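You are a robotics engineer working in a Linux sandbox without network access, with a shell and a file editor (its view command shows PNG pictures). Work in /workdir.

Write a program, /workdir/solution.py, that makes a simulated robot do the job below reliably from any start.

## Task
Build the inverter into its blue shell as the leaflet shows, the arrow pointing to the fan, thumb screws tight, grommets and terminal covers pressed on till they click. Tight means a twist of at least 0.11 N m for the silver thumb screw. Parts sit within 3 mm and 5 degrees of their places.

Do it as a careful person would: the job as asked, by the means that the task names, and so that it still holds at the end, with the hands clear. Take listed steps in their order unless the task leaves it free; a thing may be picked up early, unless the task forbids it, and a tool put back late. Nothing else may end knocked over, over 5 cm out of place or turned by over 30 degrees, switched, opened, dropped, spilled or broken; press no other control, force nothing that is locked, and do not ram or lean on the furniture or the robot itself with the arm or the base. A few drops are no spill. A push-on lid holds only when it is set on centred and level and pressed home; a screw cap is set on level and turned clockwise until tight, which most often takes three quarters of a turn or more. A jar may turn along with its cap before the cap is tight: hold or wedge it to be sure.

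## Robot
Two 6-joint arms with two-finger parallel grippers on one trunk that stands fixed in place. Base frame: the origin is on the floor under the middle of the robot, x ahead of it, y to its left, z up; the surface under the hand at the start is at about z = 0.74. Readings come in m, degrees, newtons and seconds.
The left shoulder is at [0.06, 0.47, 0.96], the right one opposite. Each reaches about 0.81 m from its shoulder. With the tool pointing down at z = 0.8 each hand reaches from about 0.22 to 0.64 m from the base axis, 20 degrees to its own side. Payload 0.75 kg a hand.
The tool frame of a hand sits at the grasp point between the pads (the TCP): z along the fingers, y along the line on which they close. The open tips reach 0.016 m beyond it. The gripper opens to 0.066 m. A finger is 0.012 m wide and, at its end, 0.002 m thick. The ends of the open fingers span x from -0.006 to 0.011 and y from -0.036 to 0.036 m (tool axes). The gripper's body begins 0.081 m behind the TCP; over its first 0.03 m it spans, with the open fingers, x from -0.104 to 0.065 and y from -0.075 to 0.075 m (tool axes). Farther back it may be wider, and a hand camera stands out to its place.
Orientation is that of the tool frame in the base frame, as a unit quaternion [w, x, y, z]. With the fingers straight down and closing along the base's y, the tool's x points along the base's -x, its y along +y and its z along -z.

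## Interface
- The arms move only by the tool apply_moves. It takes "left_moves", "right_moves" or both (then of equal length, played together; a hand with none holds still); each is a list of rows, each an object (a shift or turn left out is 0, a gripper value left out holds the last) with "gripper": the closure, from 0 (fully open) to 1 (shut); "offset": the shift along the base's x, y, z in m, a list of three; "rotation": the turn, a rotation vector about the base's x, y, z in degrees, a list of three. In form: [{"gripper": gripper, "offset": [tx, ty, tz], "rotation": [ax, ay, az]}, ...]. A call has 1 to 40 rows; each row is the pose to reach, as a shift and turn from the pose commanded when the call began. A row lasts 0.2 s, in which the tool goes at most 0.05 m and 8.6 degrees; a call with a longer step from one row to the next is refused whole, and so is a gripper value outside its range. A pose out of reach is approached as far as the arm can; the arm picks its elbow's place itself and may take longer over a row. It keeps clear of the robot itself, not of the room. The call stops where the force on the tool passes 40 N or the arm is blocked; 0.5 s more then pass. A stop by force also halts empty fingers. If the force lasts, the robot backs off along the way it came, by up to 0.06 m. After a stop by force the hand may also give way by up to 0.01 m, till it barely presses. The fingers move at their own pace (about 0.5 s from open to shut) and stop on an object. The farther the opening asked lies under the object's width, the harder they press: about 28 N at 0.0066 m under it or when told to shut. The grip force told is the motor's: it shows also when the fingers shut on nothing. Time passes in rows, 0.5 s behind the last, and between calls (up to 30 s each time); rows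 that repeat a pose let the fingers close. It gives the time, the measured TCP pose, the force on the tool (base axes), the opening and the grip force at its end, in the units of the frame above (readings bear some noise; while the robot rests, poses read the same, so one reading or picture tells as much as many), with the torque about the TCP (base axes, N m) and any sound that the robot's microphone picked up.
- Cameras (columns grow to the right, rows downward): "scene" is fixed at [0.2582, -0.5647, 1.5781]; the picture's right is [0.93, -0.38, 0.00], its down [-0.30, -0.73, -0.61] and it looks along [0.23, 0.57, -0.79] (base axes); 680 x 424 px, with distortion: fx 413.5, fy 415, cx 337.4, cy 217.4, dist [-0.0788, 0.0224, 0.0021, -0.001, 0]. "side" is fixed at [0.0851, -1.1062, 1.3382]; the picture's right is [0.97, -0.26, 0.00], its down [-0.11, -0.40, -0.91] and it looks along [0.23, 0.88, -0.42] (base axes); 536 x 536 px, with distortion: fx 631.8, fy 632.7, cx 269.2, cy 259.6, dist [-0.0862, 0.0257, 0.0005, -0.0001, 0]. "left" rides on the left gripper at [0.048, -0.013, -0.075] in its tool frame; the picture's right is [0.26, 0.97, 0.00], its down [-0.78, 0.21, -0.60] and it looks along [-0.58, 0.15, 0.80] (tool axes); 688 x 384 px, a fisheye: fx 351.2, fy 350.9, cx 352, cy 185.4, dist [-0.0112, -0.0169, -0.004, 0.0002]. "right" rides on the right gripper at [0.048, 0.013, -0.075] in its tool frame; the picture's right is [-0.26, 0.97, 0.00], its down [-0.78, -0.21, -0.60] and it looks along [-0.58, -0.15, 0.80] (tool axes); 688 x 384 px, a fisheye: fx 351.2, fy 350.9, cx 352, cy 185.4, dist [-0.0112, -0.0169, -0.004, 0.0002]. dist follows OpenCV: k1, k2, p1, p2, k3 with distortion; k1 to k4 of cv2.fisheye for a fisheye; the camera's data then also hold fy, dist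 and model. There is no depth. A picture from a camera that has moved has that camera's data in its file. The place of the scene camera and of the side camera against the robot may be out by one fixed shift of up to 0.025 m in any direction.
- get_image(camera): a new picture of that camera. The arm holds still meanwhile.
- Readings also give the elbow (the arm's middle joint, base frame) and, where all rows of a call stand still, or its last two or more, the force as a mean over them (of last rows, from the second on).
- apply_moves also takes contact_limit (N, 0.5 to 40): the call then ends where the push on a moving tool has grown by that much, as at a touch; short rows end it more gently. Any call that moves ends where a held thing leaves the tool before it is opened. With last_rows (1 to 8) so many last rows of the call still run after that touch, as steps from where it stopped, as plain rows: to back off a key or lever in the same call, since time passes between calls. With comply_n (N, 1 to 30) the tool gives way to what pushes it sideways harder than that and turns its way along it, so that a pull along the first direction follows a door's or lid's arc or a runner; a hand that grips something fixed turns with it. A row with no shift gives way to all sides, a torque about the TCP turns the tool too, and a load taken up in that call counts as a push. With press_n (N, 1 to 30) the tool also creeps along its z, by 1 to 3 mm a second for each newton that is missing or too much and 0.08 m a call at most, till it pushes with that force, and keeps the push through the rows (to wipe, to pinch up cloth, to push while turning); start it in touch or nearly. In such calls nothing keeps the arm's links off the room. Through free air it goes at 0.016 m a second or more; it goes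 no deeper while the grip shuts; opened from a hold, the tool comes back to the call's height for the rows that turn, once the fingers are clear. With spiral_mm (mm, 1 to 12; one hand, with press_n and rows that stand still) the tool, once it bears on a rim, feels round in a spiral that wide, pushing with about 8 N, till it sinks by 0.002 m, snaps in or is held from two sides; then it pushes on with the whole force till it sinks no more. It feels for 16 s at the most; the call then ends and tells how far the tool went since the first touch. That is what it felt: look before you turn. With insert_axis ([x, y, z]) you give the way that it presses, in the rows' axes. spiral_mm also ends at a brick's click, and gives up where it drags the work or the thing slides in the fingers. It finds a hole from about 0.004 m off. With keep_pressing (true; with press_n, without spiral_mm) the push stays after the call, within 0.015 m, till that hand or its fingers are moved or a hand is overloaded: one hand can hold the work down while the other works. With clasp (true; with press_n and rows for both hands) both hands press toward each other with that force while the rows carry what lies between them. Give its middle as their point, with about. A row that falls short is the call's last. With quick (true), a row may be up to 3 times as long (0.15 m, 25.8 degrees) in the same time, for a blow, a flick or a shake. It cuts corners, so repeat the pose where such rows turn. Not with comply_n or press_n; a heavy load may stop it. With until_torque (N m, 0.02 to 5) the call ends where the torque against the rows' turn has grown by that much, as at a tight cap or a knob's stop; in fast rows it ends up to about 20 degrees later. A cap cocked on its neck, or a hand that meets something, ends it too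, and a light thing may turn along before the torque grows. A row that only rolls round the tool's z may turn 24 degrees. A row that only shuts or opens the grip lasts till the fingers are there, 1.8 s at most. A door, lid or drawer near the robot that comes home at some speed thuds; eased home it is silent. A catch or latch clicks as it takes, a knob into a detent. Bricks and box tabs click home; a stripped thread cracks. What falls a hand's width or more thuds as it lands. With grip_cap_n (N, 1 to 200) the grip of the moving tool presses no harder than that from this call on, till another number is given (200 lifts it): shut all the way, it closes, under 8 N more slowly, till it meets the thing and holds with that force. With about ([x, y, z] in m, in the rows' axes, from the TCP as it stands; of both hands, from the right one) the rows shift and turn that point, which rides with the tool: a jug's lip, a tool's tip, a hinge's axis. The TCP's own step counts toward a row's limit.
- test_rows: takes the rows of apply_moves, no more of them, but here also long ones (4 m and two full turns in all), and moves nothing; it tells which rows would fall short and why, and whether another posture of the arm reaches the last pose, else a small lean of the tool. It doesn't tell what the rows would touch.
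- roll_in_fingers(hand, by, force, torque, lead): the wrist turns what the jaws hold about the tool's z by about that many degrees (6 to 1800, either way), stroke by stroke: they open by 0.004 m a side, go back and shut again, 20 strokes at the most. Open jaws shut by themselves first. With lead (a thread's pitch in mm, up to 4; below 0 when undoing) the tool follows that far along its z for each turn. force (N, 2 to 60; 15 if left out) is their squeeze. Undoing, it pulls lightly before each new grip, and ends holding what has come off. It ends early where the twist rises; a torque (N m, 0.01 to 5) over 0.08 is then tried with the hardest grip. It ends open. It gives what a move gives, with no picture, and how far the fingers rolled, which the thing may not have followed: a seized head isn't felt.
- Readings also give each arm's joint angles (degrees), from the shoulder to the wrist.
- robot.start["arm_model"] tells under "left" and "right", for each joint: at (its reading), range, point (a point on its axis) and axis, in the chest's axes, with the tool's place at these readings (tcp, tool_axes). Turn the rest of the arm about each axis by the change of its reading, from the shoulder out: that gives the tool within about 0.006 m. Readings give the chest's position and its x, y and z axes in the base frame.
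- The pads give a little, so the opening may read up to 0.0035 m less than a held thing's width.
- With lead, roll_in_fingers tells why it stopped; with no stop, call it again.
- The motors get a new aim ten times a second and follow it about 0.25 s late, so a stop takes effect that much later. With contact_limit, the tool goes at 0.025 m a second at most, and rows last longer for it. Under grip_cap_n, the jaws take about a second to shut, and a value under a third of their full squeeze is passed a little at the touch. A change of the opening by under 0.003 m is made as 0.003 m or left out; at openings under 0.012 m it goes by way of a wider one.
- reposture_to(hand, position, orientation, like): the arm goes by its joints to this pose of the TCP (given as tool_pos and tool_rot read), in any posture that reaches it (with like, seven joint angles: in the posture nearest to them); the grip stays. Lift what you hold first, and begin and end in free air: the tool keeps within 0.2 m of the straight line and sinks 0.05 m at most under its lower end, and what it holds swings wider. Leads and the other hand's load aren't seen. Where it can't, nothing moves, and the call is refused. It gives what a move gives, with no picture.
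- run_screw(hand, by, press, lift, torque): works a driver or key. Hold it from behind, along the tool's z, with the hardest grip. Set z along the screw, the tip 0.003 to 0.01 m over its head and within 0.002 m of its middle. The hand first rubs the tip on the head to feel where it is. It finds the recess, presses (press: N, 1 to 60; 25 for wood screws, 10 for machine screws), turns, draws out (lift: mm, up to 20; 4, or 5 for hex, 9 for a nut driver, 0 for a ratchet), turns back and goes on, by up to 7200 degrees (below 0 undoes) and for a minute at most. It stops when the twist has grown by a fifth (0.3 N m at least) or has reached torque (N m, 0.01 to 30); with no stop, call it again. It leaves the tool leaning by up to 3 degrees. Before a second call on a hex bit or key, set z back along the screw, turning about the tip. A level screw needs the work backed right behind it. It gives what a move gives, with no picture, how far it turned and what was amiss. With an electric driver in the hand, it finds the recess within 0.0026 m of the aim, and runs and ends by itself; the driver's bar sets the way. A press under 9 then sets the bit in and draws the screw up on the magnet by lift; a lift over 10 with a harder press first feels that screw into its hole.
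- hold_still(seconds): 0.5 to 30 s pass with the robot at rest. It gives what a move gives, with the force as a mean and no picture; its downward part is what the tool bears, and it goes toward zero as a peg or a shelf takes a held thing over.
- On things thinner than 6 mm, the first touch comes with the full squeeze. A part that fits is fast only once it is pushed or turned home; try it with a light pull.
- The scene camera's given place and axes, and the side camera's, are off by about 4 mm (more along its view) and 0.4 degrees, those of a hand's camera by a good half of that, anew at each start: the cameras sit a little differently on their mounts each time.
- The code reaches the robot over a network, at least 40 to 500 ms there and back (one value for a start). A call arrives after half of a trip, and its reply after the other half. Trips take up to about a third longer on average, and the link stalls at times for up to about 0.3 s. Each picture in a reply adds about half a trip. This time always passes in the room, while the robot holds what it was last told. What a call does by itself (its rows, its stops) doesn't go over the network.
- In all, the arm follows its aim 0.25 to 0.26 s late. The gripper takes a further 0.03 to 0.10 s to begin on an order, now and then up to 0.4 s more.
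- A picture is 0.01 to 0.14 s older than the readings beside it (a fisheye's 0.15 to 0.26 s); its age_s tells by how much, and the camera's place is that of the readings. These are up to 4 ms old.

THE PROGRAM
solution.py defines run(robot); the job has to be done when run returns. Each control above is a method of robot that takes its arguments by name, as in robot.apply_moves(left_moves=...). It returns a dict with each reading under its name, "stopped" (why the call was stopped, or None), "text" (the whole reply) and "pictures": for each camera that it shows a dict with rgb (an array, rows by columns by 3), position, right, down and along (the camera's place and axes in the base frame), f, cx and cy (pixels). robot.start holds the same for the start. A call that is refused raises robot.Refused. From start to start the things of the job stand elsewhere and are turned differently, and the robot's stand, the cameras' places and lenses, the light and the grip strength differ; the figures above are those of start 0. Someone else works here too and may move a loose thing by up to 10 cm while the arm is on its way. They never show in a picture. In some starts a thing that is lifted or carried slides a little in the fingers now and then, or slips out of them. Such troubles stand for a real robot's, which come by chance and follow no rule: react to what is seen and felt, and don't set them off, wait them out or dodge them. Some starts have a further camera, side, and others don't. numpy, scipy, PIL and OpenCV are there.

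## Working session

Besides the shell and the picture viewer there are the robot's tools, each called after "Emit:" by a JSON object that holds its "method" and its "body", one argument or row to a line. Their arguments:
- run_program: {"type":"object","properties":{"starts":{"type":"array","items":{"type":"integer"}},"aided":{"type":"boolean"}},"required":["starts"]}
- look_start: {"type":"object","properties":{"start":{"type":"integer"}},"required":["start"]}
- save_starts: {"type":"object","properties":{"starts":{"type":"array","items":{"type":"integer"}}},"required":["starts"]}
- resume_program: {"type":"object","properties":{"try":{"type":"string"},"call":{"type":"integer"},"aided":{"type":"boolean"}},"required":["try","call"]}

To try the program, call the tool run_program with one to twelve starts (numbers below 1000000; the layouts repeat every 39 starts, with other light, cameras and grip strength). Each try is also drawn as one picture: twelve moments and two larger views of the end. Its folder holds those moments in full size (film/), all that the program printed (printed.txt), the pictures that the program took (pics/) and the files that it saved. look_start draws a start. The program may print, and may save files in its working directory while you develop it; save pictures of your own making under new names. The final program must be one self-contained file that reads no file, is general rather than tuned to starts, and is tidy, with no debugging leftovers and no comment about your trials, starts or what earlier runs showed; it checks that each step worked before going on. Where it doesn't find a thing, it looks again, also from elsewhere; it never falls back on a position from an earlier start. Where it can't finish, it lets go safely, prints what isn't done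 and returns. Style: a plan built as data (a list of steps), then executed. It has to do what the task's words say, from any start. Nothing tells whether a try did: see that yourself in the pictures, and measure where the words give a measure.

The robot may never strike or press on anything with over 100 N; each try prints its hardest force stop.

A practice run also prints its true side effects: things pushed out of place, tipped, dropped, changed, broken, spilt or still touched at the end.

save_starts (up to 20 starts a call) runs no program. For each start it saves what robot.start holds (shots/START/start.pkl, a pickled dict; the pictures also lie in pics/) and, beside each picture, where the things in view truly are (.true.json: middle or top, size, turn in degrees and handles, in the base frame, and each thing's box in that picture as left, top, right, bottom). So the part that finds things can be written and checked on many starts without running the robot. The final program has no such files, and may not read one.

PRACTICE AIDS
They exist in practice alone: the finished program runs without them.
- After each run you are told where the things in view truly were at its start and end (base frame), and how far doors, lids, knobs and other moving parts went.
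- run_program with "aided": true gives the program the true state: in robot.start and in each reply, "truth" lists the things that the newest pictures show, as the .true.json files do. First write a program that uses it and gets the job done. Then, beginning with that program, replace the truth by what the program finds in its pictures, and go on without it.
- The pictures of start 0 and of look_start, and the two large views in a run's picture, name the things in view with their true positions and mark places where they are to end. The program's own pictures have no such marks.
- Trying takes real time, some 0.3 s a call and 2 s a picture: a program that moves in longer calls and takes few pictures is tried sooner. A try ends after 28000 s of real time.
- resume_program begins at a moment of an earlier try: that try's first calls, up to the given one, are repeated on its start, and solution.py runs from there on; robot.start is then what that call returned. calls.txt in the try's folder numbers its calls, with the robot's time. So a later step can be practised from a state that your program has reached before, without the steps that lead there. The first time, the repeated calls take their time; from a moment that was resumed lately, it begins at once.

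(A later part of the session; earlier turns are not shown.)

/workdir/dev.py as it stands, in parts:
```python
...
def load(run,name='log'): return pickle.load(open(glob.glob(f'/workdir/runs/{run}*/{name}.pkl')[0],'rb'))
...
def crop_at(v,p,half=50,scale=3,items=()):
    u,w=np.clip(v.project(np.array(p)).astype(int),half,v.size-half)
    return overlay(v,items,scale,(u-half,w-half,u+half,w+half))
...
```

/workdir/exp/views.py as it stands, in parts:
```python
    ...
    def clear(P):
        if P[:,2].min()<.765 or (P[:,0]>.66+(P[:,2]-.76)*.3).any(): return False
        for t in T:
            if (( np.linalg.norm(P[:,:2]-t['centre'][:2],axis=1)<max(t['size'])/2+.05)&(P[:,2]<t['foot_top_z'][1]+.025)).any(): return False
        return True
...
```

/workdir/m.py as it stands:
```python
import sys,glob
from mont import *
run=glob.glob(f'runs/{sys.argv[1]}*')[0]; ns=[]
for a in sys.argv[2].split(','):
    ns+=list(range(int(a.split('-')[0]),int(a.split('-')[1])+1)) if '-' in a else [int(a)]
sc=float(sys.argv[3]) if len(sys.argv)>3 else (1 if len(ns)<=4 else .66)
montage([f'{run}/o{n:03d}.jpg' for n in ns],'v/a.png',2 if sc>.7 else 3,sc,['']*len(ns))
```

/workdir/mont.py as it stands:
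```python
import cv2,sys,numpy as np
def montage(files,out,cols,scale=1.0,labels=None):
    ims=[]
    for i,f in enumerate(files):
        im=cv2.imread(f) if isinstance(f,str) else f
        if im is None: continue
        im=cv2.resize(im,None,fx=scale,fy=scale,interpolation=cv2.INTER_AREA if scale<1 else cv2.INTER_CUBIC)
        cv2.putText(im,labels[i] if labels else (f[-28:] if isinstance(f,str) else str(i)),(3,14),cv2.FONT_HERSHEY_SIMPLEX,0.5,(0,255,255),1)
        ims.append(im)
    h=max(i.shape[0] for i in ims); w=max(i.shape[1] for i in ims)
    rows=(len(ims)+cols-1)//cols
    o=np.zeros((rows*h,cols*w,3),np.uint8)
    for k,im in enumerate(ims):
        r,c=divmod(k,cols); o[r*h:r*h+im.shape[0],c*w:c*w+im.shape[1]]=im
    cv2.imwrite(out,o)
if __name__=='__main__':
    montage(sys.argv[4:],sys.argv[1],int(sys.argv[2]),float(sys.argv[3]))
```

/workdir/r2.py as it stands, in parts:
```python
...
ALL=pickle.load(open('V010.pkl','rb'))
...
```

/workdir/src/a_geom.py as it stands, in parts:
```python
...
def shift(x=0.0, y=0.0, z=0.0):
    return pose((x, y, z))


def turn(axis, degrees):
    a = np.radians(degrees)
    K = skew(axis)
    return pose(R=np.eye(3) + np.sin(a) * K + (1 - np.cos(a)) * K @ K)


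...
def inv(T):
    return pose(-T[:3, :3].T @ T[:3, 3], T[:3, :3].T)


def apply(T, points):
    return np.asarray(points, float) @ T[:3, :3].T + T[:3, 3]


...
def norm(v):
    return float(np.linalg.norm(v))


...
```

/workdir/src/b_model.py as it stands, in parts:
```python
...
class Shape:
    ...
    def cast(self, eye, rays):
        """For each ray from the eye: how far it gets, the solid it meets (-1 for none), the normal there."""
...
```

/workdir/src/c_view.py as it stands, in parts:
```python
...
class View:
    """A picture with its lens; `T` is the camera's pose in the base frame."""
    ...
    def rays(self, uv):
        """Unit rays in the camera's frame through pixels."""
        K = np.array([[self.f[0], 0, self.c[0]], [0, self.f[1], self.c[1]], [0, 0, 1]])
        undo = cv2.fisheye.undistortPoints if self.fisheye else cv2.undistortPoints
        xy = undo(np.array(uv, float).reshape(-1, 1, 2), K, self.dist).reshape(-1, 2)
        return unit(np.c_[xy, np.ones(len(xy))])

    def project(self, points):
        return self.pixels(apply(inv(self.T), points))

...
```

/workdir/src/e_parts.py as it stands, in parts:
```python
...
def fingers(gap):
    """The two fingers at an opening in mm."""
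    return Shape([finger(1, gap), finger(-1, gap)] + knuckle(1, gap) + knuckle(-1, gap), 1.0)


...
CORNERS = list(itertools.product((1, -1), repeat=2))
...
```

Emit:
{"method": "resume_program", "body": {
  "try": "014_start27",
  "call": 123,
  "aided": true
}}

```text
start 27: the program ran to its end; ended at 633 s after 131 calls; force stops 0; side effects: none; picture: runs/015_start27/film.png
truly, at the start (base frame, m): blue lower shell middle [0.388, -0.063, 0.769], turned 91.0 degrees; pale green insulating liner middle [0.425, 0.245, 0.758], turned -90.0 degrees; tested circuit board middle [0.298, 0.236, 0.764], turned -19.0 degrees; pink thermal pad middle [0.49, 0.241, 0.745], turned -88.0 degrees; blue finned upper shell middle [0.343, -0.472, 0.761], turned 93.0 degrees; black fan end middle [0.47, -0.249, 0.771], turned 180.0 degrees; black outlet end middle [0.47, -0.32, 0.77], turned 0.0 degrees; black rubber grommet middle [0.54, -0.044, 0.749], turned 99.0 degrees; silver thumb screw middle [0.323, 0.105, 0.747], turned 103.0 degrees; black rubber grommet middle [0.537, 0.005, 0.749], turned -156.0 degrees; silver thumb screw middle [0.258, -0.213, 0.747], turned -85.0 degrees; black rubber grommet middle [0.218, 0.037, 0.749], turned 100.0 degrees; silver thumb screw middle [0.402, 0.094, 0.747], turned -140.0 degrees; black rubber grommet middle [0.21, -0.059, 0.749], turned -29.0 degrees; silver thumb screw middle [0.354, -0.299, 0.747], turned -62.0 degrees; black terminal cover middle [0.659, -0.304, 0.749], turned 76.0 degrees
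truly, at the end (base frame, m): blue lower shell middle [0.38, -0.044, 0.769], turned 92.0 degrees; pale green insulating liner middle [0.425, 0.245, 0.758], turned -90.0 degrees; tested circuit board middle [0.298, 0.236, 0.764], turned -19.0 degrees; pink thermal pad middle [0.49, 0.241, 0.745], turned -88.0 degrees; blue finned upper shell middle [0.379, -0.043, 0.791], turned -88.0 degrees; black fan end middle [0.383, -0.161, 0.771], turned 2.0 degrees; black outlet end middle [0.376, 0.061, 0.77], turned -178.0 degrees; black rubber grommet middle [0.54, -0.044, 0.749], turned 99.0 degrees; silver thumb screw middle [0.323, 0.105, 0.747], turned 103.0 degrees; black rubber grommet middle [0.537, 0.005, 0.749], turned -156.0 degrees; silver thumb screw middle [0.258, -0.213, 0.747], turned -85.0 degrees; black rubber grommet middle [0.218, 0.037, 0.749], turned 100.0 degrees; silver thumb screw middle [0.31, 0.062, 0.746], turned 164.0 degrees; black rubber grommet middle [0.21, -0.059, 0.749], turned -29.0 degrees; silver thumb screw middle [0.42, -0.144, 0.806], turned 10.0 degrees; black terminal cover middle [0.659, -0.304, 0.749], turned 76.0 degrees
```

```bash
cd /workdir; ls runs | tail -2; cat runs/015*/printed.txt | tail; cut -c1-260 runs/015*/log.txt
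```

```text
014_start9
015_start27
== calib
 o1 l board:0.40/20.4 liner:0.78/12.6 | 
 o2 l lower:0.47/15.8 strip:1.00/16.9 fan:0.88/15.1 | upper:0.32(240)
 o3 l lower:0.96/0.9 upper:0.82/1.8 board:0.55/1.0 liner:0.89/1.6 stand:0.94/2.4 rack:0.85/2.2 fan:0.89/1.0 | screw:0.38(141) screw:0.26(89)
 o4 r  | 
 o5 r lower:0.67/10.9 strip:0.94/11.0 upper:0.73/10.2 fan:0.81/10.7 | 
 o6 r lower:0.89/2.1 strip:0.88/2.0 upper:0.75/2.0 grommet:0.98/3.6 grommet:0.96/2.9 | 
[None, None, np.float64(2.66), np.float64(3.09)]
== screw 0 left 2.66 [  34.   54.   70.   35.   72. -124.] [38. 59. 56. 49. 93. 56.]
 o7 l lower:0.56/1.5 strip:0.76/0.8 upper:0.79/1.5 screw:0.57/2.6 grommet:0.89/2.6 grommet:0.93/2.7 | board:0.33(115) outlet:0.36(157) screw:0.20(45)
 o8 l lower:0.51/0.3 strip:0.74/0.3 upper:0.50/0.3 board:0.47/0.7 liner:0.44/0.4 screw:0.44/0.4 grommet:0.89/0.3 | outlet:0.35(214)
  settle n=3 left=0.96 [ 0.02 -0.1   0.67  0.02 -0.06  0.08]
 o9 l screw:0.41/0.1 lower:0.84/0.5 upper:0.73/0.5 screw:0.50/2.1 | board:0.32(113) outlet:0.36(86)
  picked t=296.9 tip=[405.88  96.97 774.1 ] F=[-1.   0.6 -1.2] gap=13.4 grip=32.8 bias=[-0.01 -0.09  0.06 -0.27 -0.19 -0.05] drag=[0.   0.02 0.05 0.08 0.07 0.  ]
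  inhand [-0.65 -0.02 -0.49  0.05  0.37  0.  ]
 o10 l screw:0.47/0.9 lower:0.92/0.9 strip:1.00/0.9 upper:0.88/0.9 grommet:0.97/1.2 | board:0.00(52)
  hover [-0.31  1.13 40.01 -0.44 -0.11  0.33]
  glided [ 1.09 -0.12 16.08 -0.17 -0.25  0.06]
 o11 l lower:0.87/0.1 strip:0.99/0.1 upper:0.85/0.1 grommet:0.94/0.2 | screw:0.19(48) board:0.03(97) outlet:0.10(29)
  seen [ 0.98 -0.02 15.97 -0.19 -0.32  0.14]
  settle n=4 left=0.79 [-0.03 -0.26  1.85  0.17  0.02  0.39]
 o12 l lower:0.90/0.5 strip:0.99/0.6 upper:0.97/0.5 grommet:0.94/0.6 | screw:0.10(48) board:0.03(97)
  seen [ 0.05  0.14 11.53  0.17 -0.03  0.36] sd [0.47 0.28 0.8  1.32 1.07 1.48]
  settle n=4 left=0.62 [ 0.41 -1.01  3.24  0.16 -0.52  0.27]
  advanced [ 0.1   0.03  9.96  0.71 -0.41  0.27] t=322.4 tip=[350.99  35.56 818.49] F=[-7.3  5.9 -1.5] gap=13.4 grip=33.0 bias=[-0.04  0.06 -0.03 -0.26 -0.05 -0.09] drag=[ 0.01 -0.02 -0.15 -0.04  0.07  0.06]
 o13 l lower:0.91/0.2 strip:0.98/0.4 upper:0.92/0.2 grommet:0.97/0.3 | screw:0.10(48) board:0.07(99)
  seen [-0.03 -0.02 10.09  0.68 -0.38  0.31]
  F=3 [ 1.09  0.63  9.21  0.73 -0.69  0.14] t=324.6 tip=[351.5   36.54 817.76] F=[ 2.3 -1.7  0.2] gap=13.4 grip=33.0 bias=[-0.04  0.06 -0.03 -0.26 -0.05 -0.09] drag=[ 0.01 -0.02 -0.15 -0.04  0.07  0.06]
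 o14 l lower:0.91/0.2 strip:0.99/0.3 upper:0.94/0.2 grommet:0.95/0.3 | screw:0.10(48) board:0.04(107)
  F=6 [ 1.    1.    6.61  0.68 -0.98  0.25] t=326.7 tip=[351.16  36.78 815.19] F=[ 3.9 -3.8  1.9] gap=13.4 grip=33.2 bias=[-0.04  0.06 -0.03 -0.26 -0.05 -0.09] drag=[ 0.01 -0.02 -0.15 -0.04  0.07  0.06]
 o15 l lower:0.94/0.3 strip:0.99/0.3 upper:0.96/0.3 grommet:0.95/0.3 | screw:0.13(45) board:0.04(110)
  F=9 [ 1.    0.91  6.57  0.59 -1.01  0.19] t=328.8 tip=[351.21  36.74 815.17] F=[ 3.8 -4.2  5.5] gap=13.4 grip=32.7 bias=[-0.04  0.06 -0.03 -0.26 -0.05 -0.09] drag=[ 0.01 -0.02 -0.15 -0.04  0.07  0.06]
 o16 l lower:0.94/0.1 strip:0.98/0.1 upper:0.96/0.1 grommet:0.95/0.1 | screw:0.11(45) board:0.04(112)
 o17 l lower:0.89/0.1 strip:0.98/0.1 upper:0.96/0.1 grommet:0.93/0.1 | screw:0.00(106) board:0.03(110) outlet:0.07(41)
 o18 l lower:0.76/0.4 strip:0.99/0.3 upper:0.88/0.4 grommet:0.96/0.2 | board:0.00(119) outlet:0.20(113) screw:0.00(103)
  result [ 0.52  0.81  6.86  0.52 -1.18  0.06]
== turn left [ 56.  42.  71.  -1.  69. -95.]
 o19 l lower:0.65/0.8 strip:0.97/0.8 upper:0.81/0.8 screw:0.57/1.0 grommet:0.89/0.8 | board:0.01(198) outlet:0.27(83) screw:0.00(106)
 o20 l lower:0.78/0.2 strip:0.94/0.1 upper:0.51/0.2 outlet:0.48/1.0 screw:0.59/0.2 grommet:0.85/0.1 | board:0.00(196) screw:0.00(106)
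  settle n=6 left=0.86 [-0.43  0.24 -0.41 -0.57  0.14  0.1 ]
 o21 l lower:0.58/0.3 strip:0.99/0.1 upper:0.80/0.3 outlet:0.43/0.3 screw:0.67/0.2 grommet:0.86/0.1 | board:0.03(175) screw:0.00(105)
   !! 363.8 fingers rolled: 0.0 | strokes: 0 | stopped: the jaws are shut, and hold nothing
  rolled [-0.16 -0.87  0.52 -0.54 -0.19 -0.16] t=363.8 tip=[355.3   39.15 812.3 ] F=[ 3.2 -4.3 -0.5] gap=0.0 grip=10.1 bias=[ 0.02 -0.05 -0.04 -0.03 -0.21  0.02] drag=[ 0.   -0.01 -0.03 -0.11 -0.01  0.  ]
 o22 l strip:0.94/0.0 upper:0.85/0.1 outlet:0.48/0.2 screw:0.76/0.1 | lower:0.39(67) board:0.02(199)
   !! 366.9 fingers rolled: 0.0 | strokes: 0 | stopped: the jaws are shut, and hold nothing
  rolled [-0.01 -1.36  0.24 -0.41 -0.18 -0.16] t=366.9 tip=[355.18  39.69 812.58] F=[ 2.2 -4.5 -0.2] gap=0.0 grip=10.2 bias=[ 0.02 -0.05 -0.04 -0.03 -0.21  0.02] drag=[ 0.   -0.01 -0.03 -0.11 -0.01  0.  ]
 o23 l lower:0.43/0.1 strip:0.94/0.1 upper:0.78/0.1 screw:0.61/0.1 | board:0.01(199) outlet:0.38(89)
   !! 369.9 fingers rolled: 0.0 | strokes: 0 | stopped: the jaws are shut, and hold nothing
  rolled [ 0.02 -1.4   0.23 -0.44 -0.2  -0.18] t=369.9 tip=[355.2   39.73 812.59] F=[ 1.9 -3.2 -1.1] gap=0.0 grip=10.0 bias=[ 0.02 -0.05 -0.04 -0.03 -0.21  0.02] drag=[ 0.   -0.01 -0.03 -0.11 -0.01  0.  ]
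 o24 l lower:0.52/0.1 strip:0.91/0.1 upper:0.84/0.1 screw:0.58/0.1 | board:0.01(199) outlet:0.38(89)
   !! 372.9 fingers rolled: 0.0 | strokes: 0 | stopped: the jaws are shut, and hold nothing
  rolled [ 0.04 -1.43  0.16 -0.44 -0.21 -0.2 ] t=372.9 tip=[355.2   39.78 812.65] F=[ 0.9 -3.  -0.6] gap=0.0 grip=10.0 bias=[ 0.02 -0.05 -0.04 -0.03 -0.21  0.02] drag=[ 0.   -0.01 -0.03 -0.11 -0.01  0.  ]
 o25 l lower:0.48/0.0 strip:0.85/0.1 upper:0.82/0.0 screw:0.55/0.0 | board:0.01(199) outlet:0.36(89)
 o26 l lower:0.61/0.3 strip:0.95/0.2 upper:0.85/0.3 screw:0.55/0.1 | board:0.01(197) outlet:0.21(80) screw:0.00(90)
[None, None, np.float64(3.14)]
== screw 1 right 3.14 [ 50.  32. 117. -39.  53. 142.] [ 61.  39.  97. -61.  65. -51.]
 o27 r rack:0.86/3.3 fan:0.67/2.6 | screw:0.37(109)
 o28 r rack:0.75/0.1 screw:0.40/2.1 | 
  settle n=1 left=0.68 [-0.64  0.68 -0.45  0.18  0.51  0.26]
 o29 r rack:0.87/1.0 | screw:0.38(48)
  picked t=396.6 tip=[ 349.04 -296.49  775.37] F=[ 0.1  1.  -0.3] gap=13.4 grip=32.9 bias=[-0.01 -0.19  0.12 -0.02 -0.35 -0.06] drag=[ 0.    0.03  0.   -0.05  0.    0.  ]
  inhand [-0.07  0.    0.83 -0.    0.47 -0.  ]
 o30 r upper:0.70/1.7 rack:0.74/2.1 grommet:0.87/2.9 grommet:0.91/3.1 | screw:0.31(48)
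  hover [ 1.01 -1.07 38.31 -0.17 -0.11  0.06]
  glided [ 0.82  0.86 13.48  0.15 -0.24 -0.23]
 o31 r rack:0.74/0.5 fan:0.92/0.4 grommet:0.83/0.9 grommet:0.90/1.0 | screw:0.00(48)
  seen [ 1.17  0.58 13.48  0.17 -0.22 -0.08]
  settle n=2 left=0.69 [ 0.24 -1.03  3.29  0.39  0.17  0.55]
 o32 r upper:1.00/0.3 rack:0.72/0.2 fan:0.83/0.3 grommet:0.91/0.2 grommet:0.95/0.2 | screw:0.00(49)
  seen [ 0.33 -1.16 13.42  0.38  0.13  0.55] sd [1.23 0.48 1.28 1.51 3.01 1.51]
  settle n=0 left=0.88 [ 0.31 -1.14  3.43  0.38  0.13  0.55]
  advanced [0.61 0.55 9.24 0.96 0.02 0.53] t=414.6 tip=[ 429.06 -166.41  815.54] F=[ 0.1  0.4 -1.4] gap=13.4 grip=33.1 bias=[ 0.01 -0.03  0.04  0.14 -0.03 -0.02] drag=[0.   0.07 0.02 0.   0.   0.  ]
 o33 r rack:0.77/0.1 fan:0.75/0.1 grommet:0.87/0.1 grommet:0.90/0.1 | screw:0.00(48)
  seen [0.69 0.56 9.21 0.95 0.02 0.53]
  F=3 [ 0.98  0.45  8.69  0.74 -0.05  0.41] t=416.5 tip=[ 428.79 -166.2   815.  ] F=[2.  2.  0.2] gap=13.4 grip=32.3 bias=[ 0.01 -0.03  0.04  0.14 -0.03 -0.02] drag=[0.   0.07 0.02 0.   0.   0.  ]
 o34 r rack:0.74/0.1 fan:0.79/0.1 grommet:0.84/0.1 grommet:0.90/0.1 | screw:0.34(62)
  F=6 [ 1.    0.78  7.73  0.71 -0.43  0.32] t=418.5 tip=[ 428.69 -166.53  814.03] F=[ 1.8 -1.5  1.2] gap=13.2 grip=32.9 bias=[ 0.01 -0.03  0.04  0.14 -0.03 -0.02] drag=[0.   0.07 0.02 0.   0.   0.  ]
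 o35 r rack:0.73/0.2 fan:0.81/0.1 grommet:0.89/0.2 grommet:0.93/0.2 | screw:0.36(59)
  F=9 [ 1.76  2.19  6.75  0.67 -0.72 -0.2 ] t=420.4 tip=[ 427.36 -167.45  813.04] F=[3.5 4.8 2.8] gap=13.2 grip=32.9 bias=[ 0.01 -0.03  0.04  0.14 -0.03 -0.02] drag=[0.   0.07 0.02 0.   0.   0.  ]
 o36 r rack:0.75/0.3 grommet:0.93/0.3 grommet:0.92/0.3 | screw:0.00(45) fan:0.00(17)
 o37 r screw:0.42/3.1 rack:0.74/0.2 grommet:0.84/0.1 grommet:0.84/0.1 | 
 o38 r lower:0.94/0.6 rack:0.72/0.2 screw:0.42/0.3 grommet:0.85/0.5 grommet:0.85/0.6 | upper:0.20(54) fan:0.24(17)
  result [-1.18  1.07  8.2  -0.35 -0.17 -0.75]
== turn right [39. 33. 86.  3. 59. 67.]
 o39 r lower:0.97/0.8 upper:0.77/0.8 rack:0.86/0.5 fan:0.96/0.6 screw:0.42/0.8 grommet:0.93/2.0 grommet:0.85/2.3 | 
 o40 r lower:0.96/0.3 upper:0.58/0.3 rack:0.75/0.3 fan:0.94/0.3 grommet:1.00/0.3 grommet:0.90/0.3 | screw:0.38(106)
  settle n=3 left=1.24 [ 0.48 -0.09  0.87  0.04 -0.21 -0.15]
 o41 r lower:0.98/0.2 upper:0.60/0.2 rack:0.75/0.1 fan:0.89/0.2 grommet:0.95/0.3 grommet:0.89/0.3 | screw:0.20(103)
   !! 522.9 fingers rolled: 381.0 | strokes: 4
  rolled [-0.79  1.49 12.39 -0.3   1.3  84.78] t=522.9 tip=[ 430.42 -160.59  801.78] F=[-0.9 -0.9 -0.2] gap=65.7 grip=0.0 bias=[-0.04 -0.1  -0.14  0.1   0.13  0.02] drag=[ 0.    0.07 -0.05 -0.04  0.01  0.  ]
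 o42 r strip:0.99/1.4 rack:0.81/1.8 grommet:0.82/1.5 | lower:0.00(85) upper:0.22(139) fan:0.00(39) screw:0.05(102)
   !! 564.5 stopped: the force on the tool changed by as much as was asked; the commanded pose is now the measured one | fingers rolled: 0.0 | strokes: 0
  rolled [  1.98   4.97  12.54  -0.41   0.76 -12.63] t=564.5 tip=[ 423.97 -158.95  801.61] F=[-3.3 -2.3 -0.9] gap=65.9 grip=0.0 bias=[-0.04 -0.1  -0.14  0.1   0.13  0.02] drag=[ 0.    0.07 -0.05 -0.04  0.01  0.  ]
 o43 r rack:0.59/0.6 grommet:0.62/0.8 | upper:0.05(110) fan:0.00(37) screw:0.00(102)
   !! 628.2 fingers rolled: 100.0 | strokes: 2 | stopped: the grip shut on nothing
  rolled [-10.66   4.53  22.84  -0.21   0.65  -9.05] t=628.2 tip=[ 434.76 -165.48  791.31] F=[-2.8 -1.1  1.1] gap=0.0 grip=15.8 bias=[-0.04 -0.1  -0.14  0.1   0.13  0.02] drag=[ 0.    0.07 -0.05 -0.04  0.01  0.  ]
 o44 r rack:0.90/0.2 grommet:0.96/0.1 grommet:0.86/0.1 | upper:0.00(72) fan:0.00(44) screw:0.00(14)
   !! 631.0 fingers rolled: 0.0 | strokes: 0 | stopped: the jaws are shut, and hold nothing
  rolled [-10.56   4.75  22.94  -0.32   0.68  -9.  ] t=631.0 tip=[ 434.77 -165.22  791.21] F=[-1.9  0.   1.4] gap=0.0 grip=15.6 bias=[-0.04 -0.1  -0.14  0.1   0.13  0.02] drag=[ 0.    0.07 -0.05 -0.04  0.01  0.  ]
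 o45 r rack:0.96/0.1 grommet:0.92/0.1 grommet:0.75/0.1 | upper:0.00(74) fan:0.00(44) screw:0.00(14)
 o46 r rack:0.89/0.6 grommet:0.96/0.6 grommet:0.94/0.6 | lower:0.00(85) upper:0.31(68) fan:0.00(42) screw:0.01(88)
```

```bash
cd /workdir; python m.py 015 8,9,12,16,17,18,28,29,32,36,37,38,39,41,42,43,44,46 .62
```

```text
(no output)
```

View /workdir/v/a.png

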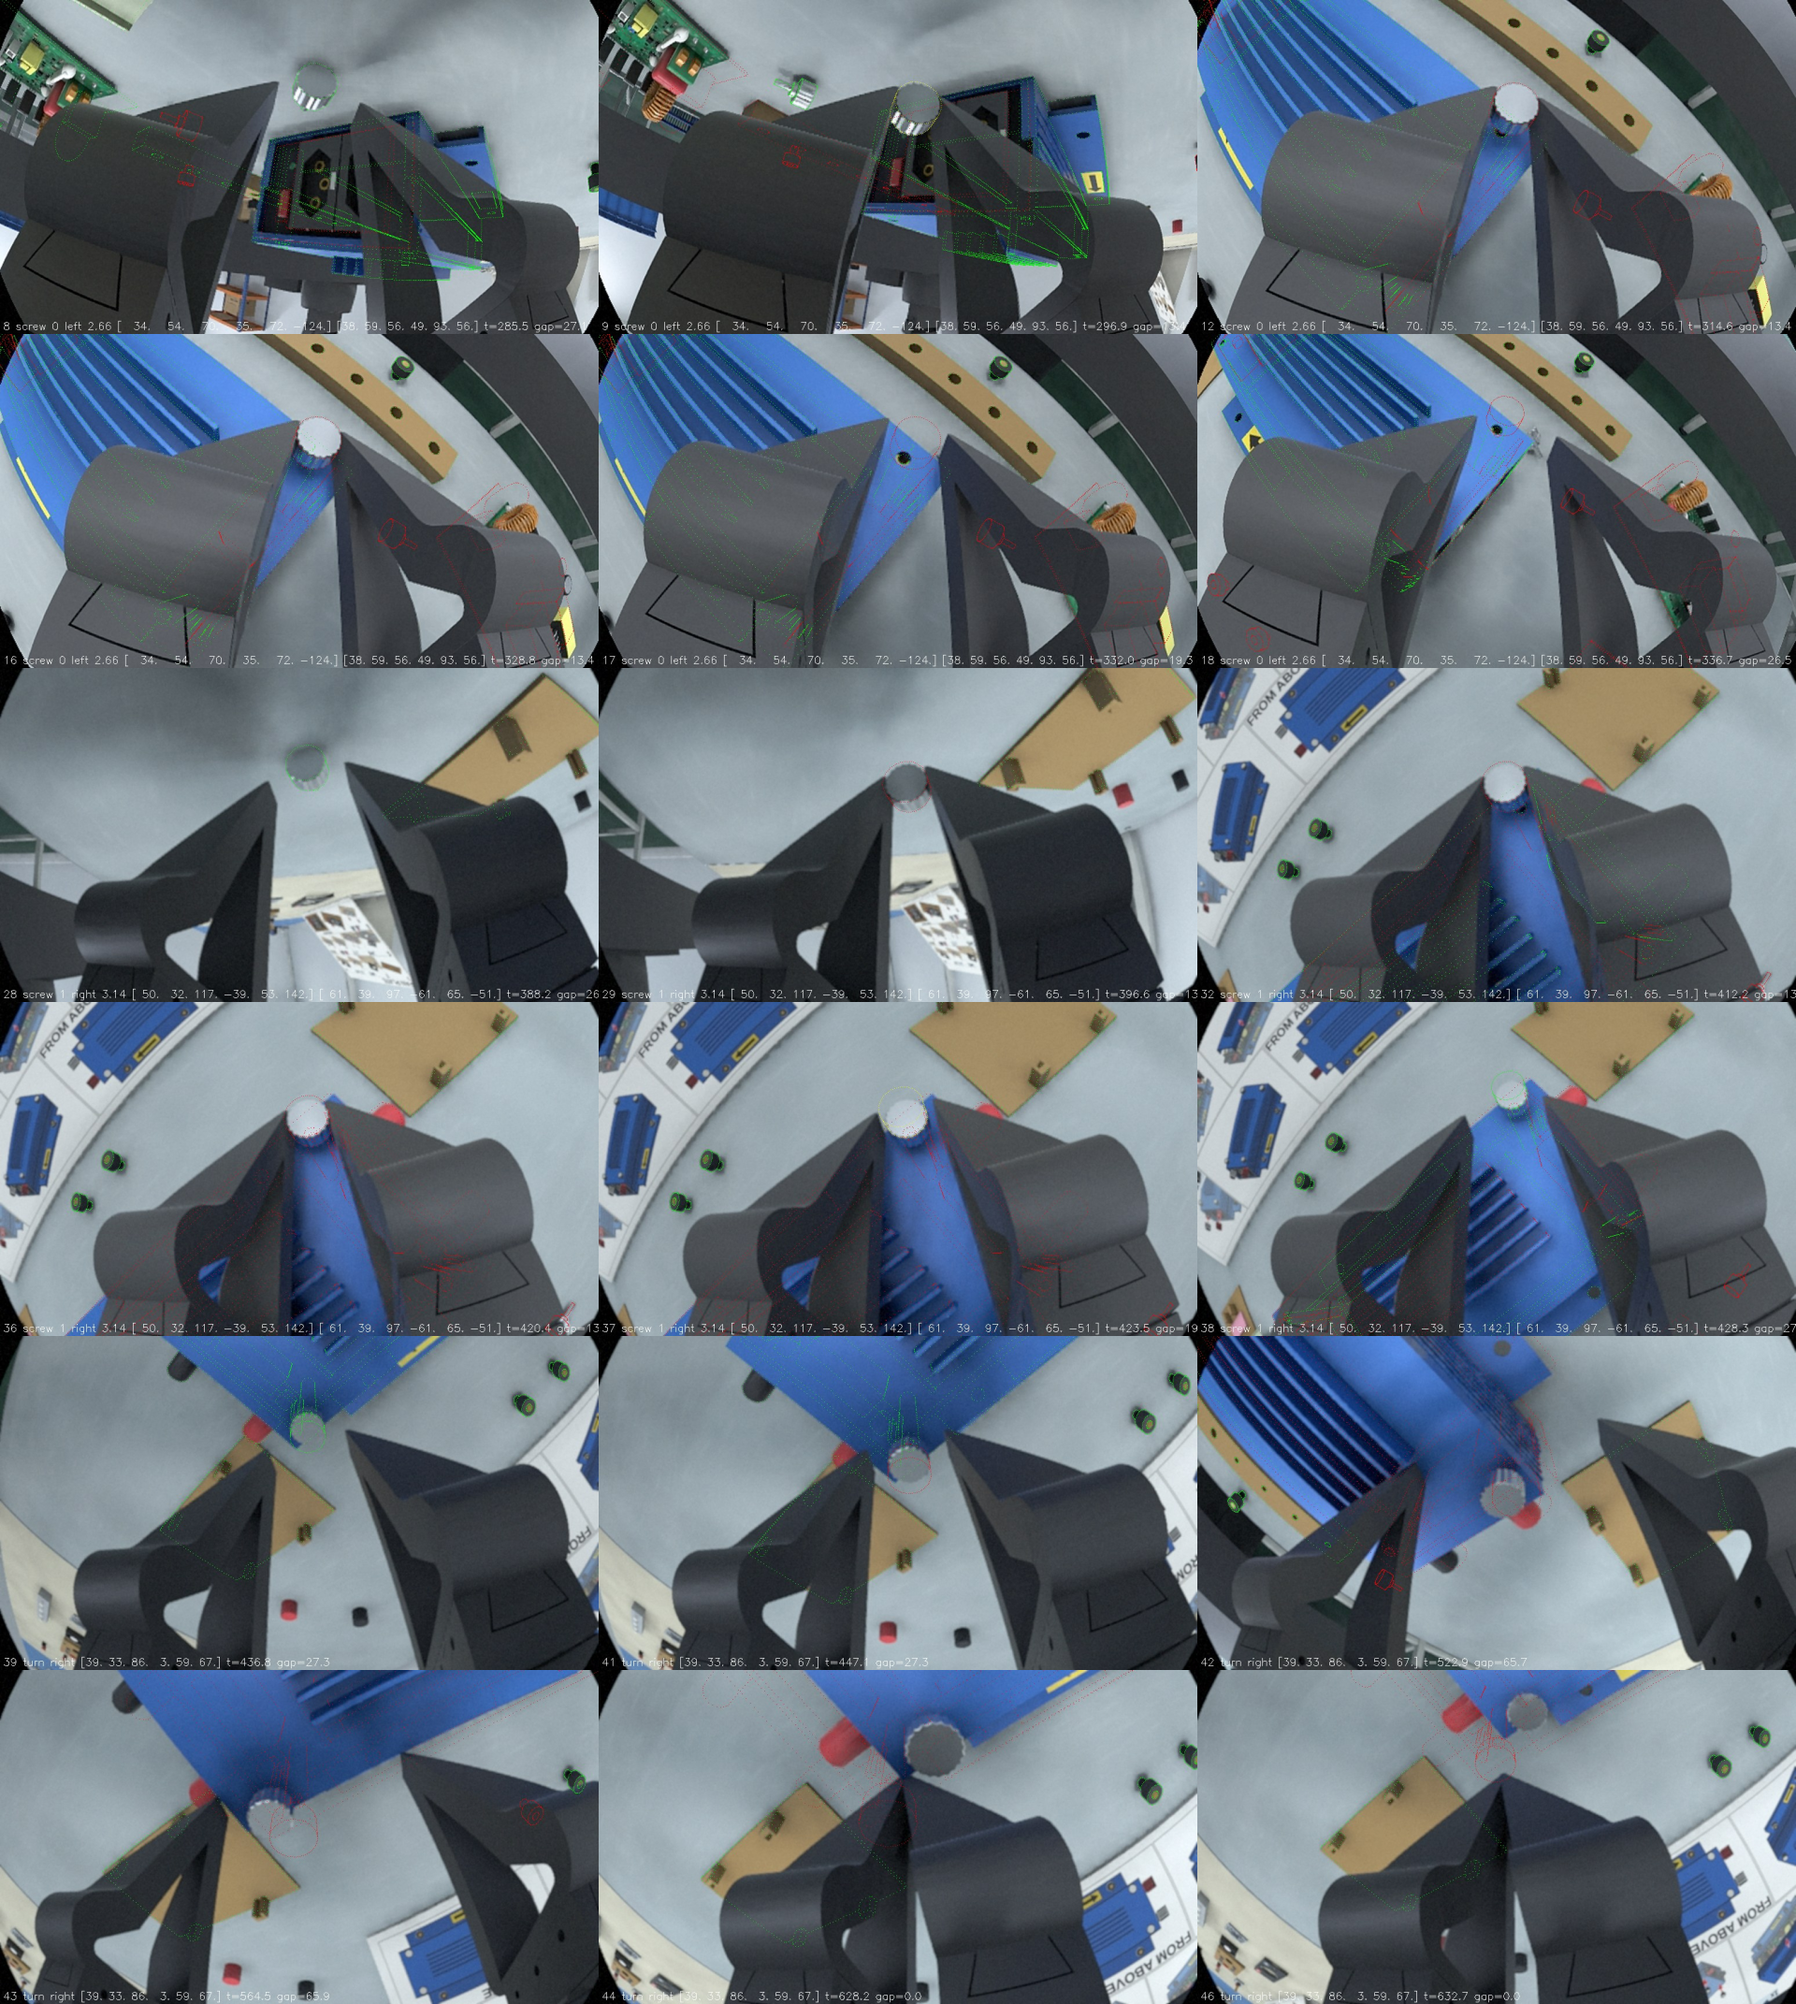

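```bash
cd /workdir; cat >> dev.py <<'E'
def obs(run,n):
    d=pickle.load(open(glob.glob(f'/workdir/runs/{run}*/o{n:03d}.pkl')[0],'rb')); p=dict(d['pic']); p['rgb']=cv2.imdecode(p['rgb'],1)
    v=View(p,d['T']); v.things=d['things']; v.gap=d['gap']; v.M=d['M']; v.side=d['side']; v.load=d['load']; v.note=d.get('note'); v.tool=d.get('tool'); v.n=n
    w,h=v.size; rays=v.rays(np.stack(np.meshgrid(np.arange(1,w,3),np.arange(1,h,3)),-1))
    hid=(fingers(round(v.gap*2)/2).cast(v.M[:3,3],rays@v.M[:3,:3].T)[1]>=0)|(rays[:,2]<.5)
    v.clear=1-cv2.dilate(cv2.resize(hid.reshape((h+1)//3,-1).astype(np.uint8),(w,h),interpolation=cv2.INTER_NEAREST),np.ones((5,5),np.uint8)); return v
def all_obs(run): return [obs(run,int(f[-7:-4])) for f in sorted(glob.glob(f'/workdir/runs/{run}*/o???.pkl'))]
def poses(v,k): return [T for n,T in v.things if n==k]
E
python - <<'E'
from r2 import *
ims=[]
for n,k in ((17,0),(18,0),(19,0),(21,0),(36,1),(37,1),(38,1),(39,1),(41,1),(42,1),(43,1),(44,1)):
    v=obs('015',n); U=poses(v,'upper')[0]
    H=[apply(U,(a*.101,b*.0375,.033)) for a,b in CORNERS]; p=min(H,key=lambda h:norm(h-v.tool[:3,3]))
    ims.append(crop_at(v,p,50 if n<42 else 75,6 if n<42 else 4))
montage(ims,'v/a.png',4,.75)
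E
```

```text
(no output)
```

View /workdir/v/a.png

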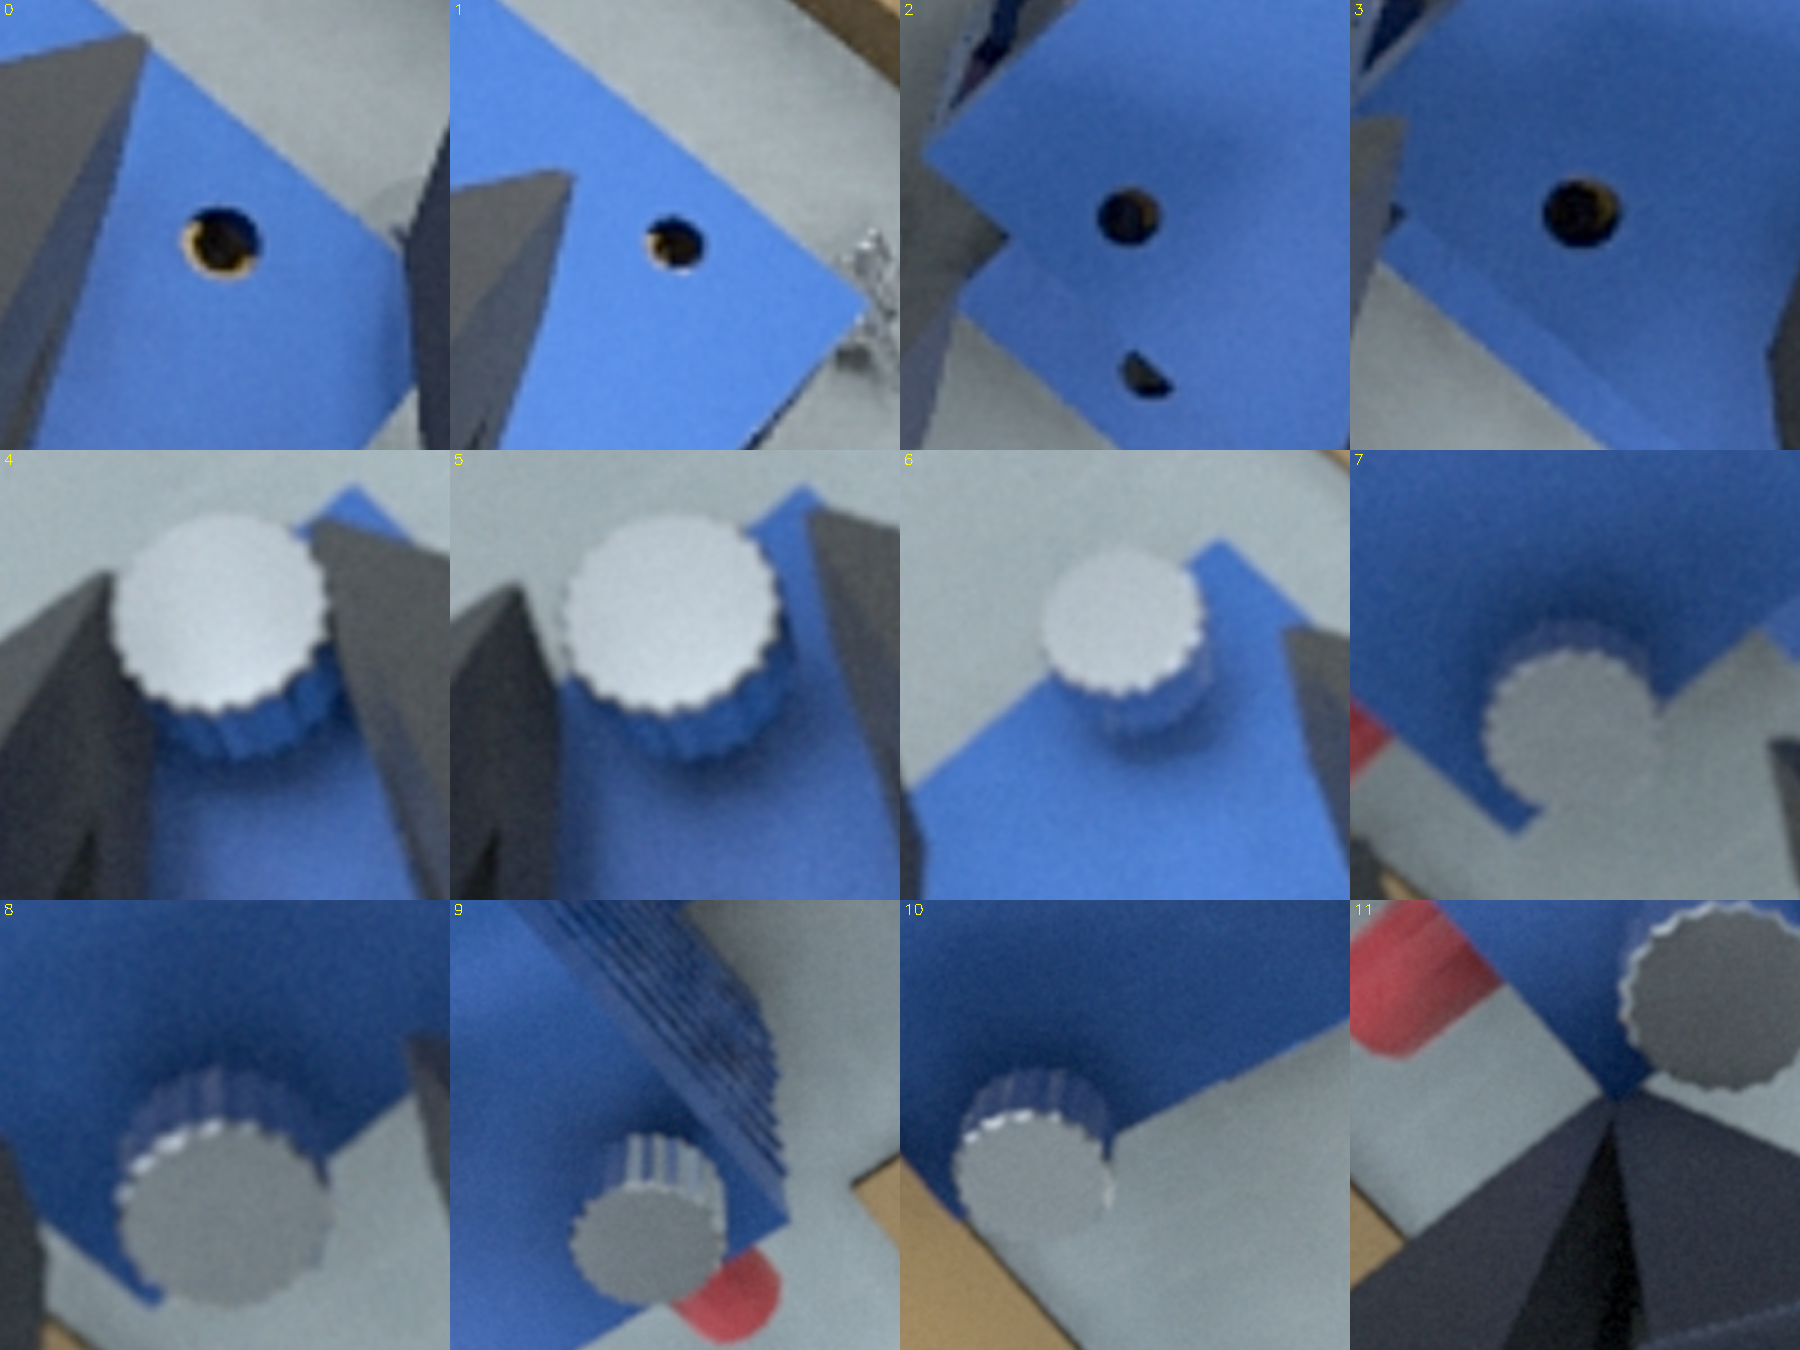

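```bash
cd /workdir; python - <<'E'
from r2 import *
L=[]
for v in ALL+all_obs('015'):
    for T in poses(v,'screw'):
        if hasattr(v,'n')==False: T=T@inv(shift(z=.0074)@turn(X,90)@shift(z=.0065))@shift(-.0065,0,.0074)@turn(Y,-90)
        if abs(T[2,2])>.3 or T[2,3]>.76: continue
        uv=v.project(T[:3,3]); d=norm(T[:3,3]-v.T[:3,3])
        if (uv>30).all() and (uv<v.size-30).all() and apply(inv(v.T),T[:3,3])[2]>0 and v.clear[int(uv[1])-12:int(uv[1])+12,int(uv[0])-12:int(uv[0])+12].all() and d<.25: L.append((d,len(L),v,T))
L.sort(); print(len(L))
ims=[crop_at(v,apply(T,(0,0,-.005)),int(6.5/d),150/int(6.5/d)) for d,_,v,T in L[::max(1,len(L)//30)][:30]]
montage(ims,'v/b.png',6,1)
E
```

```text
57
```

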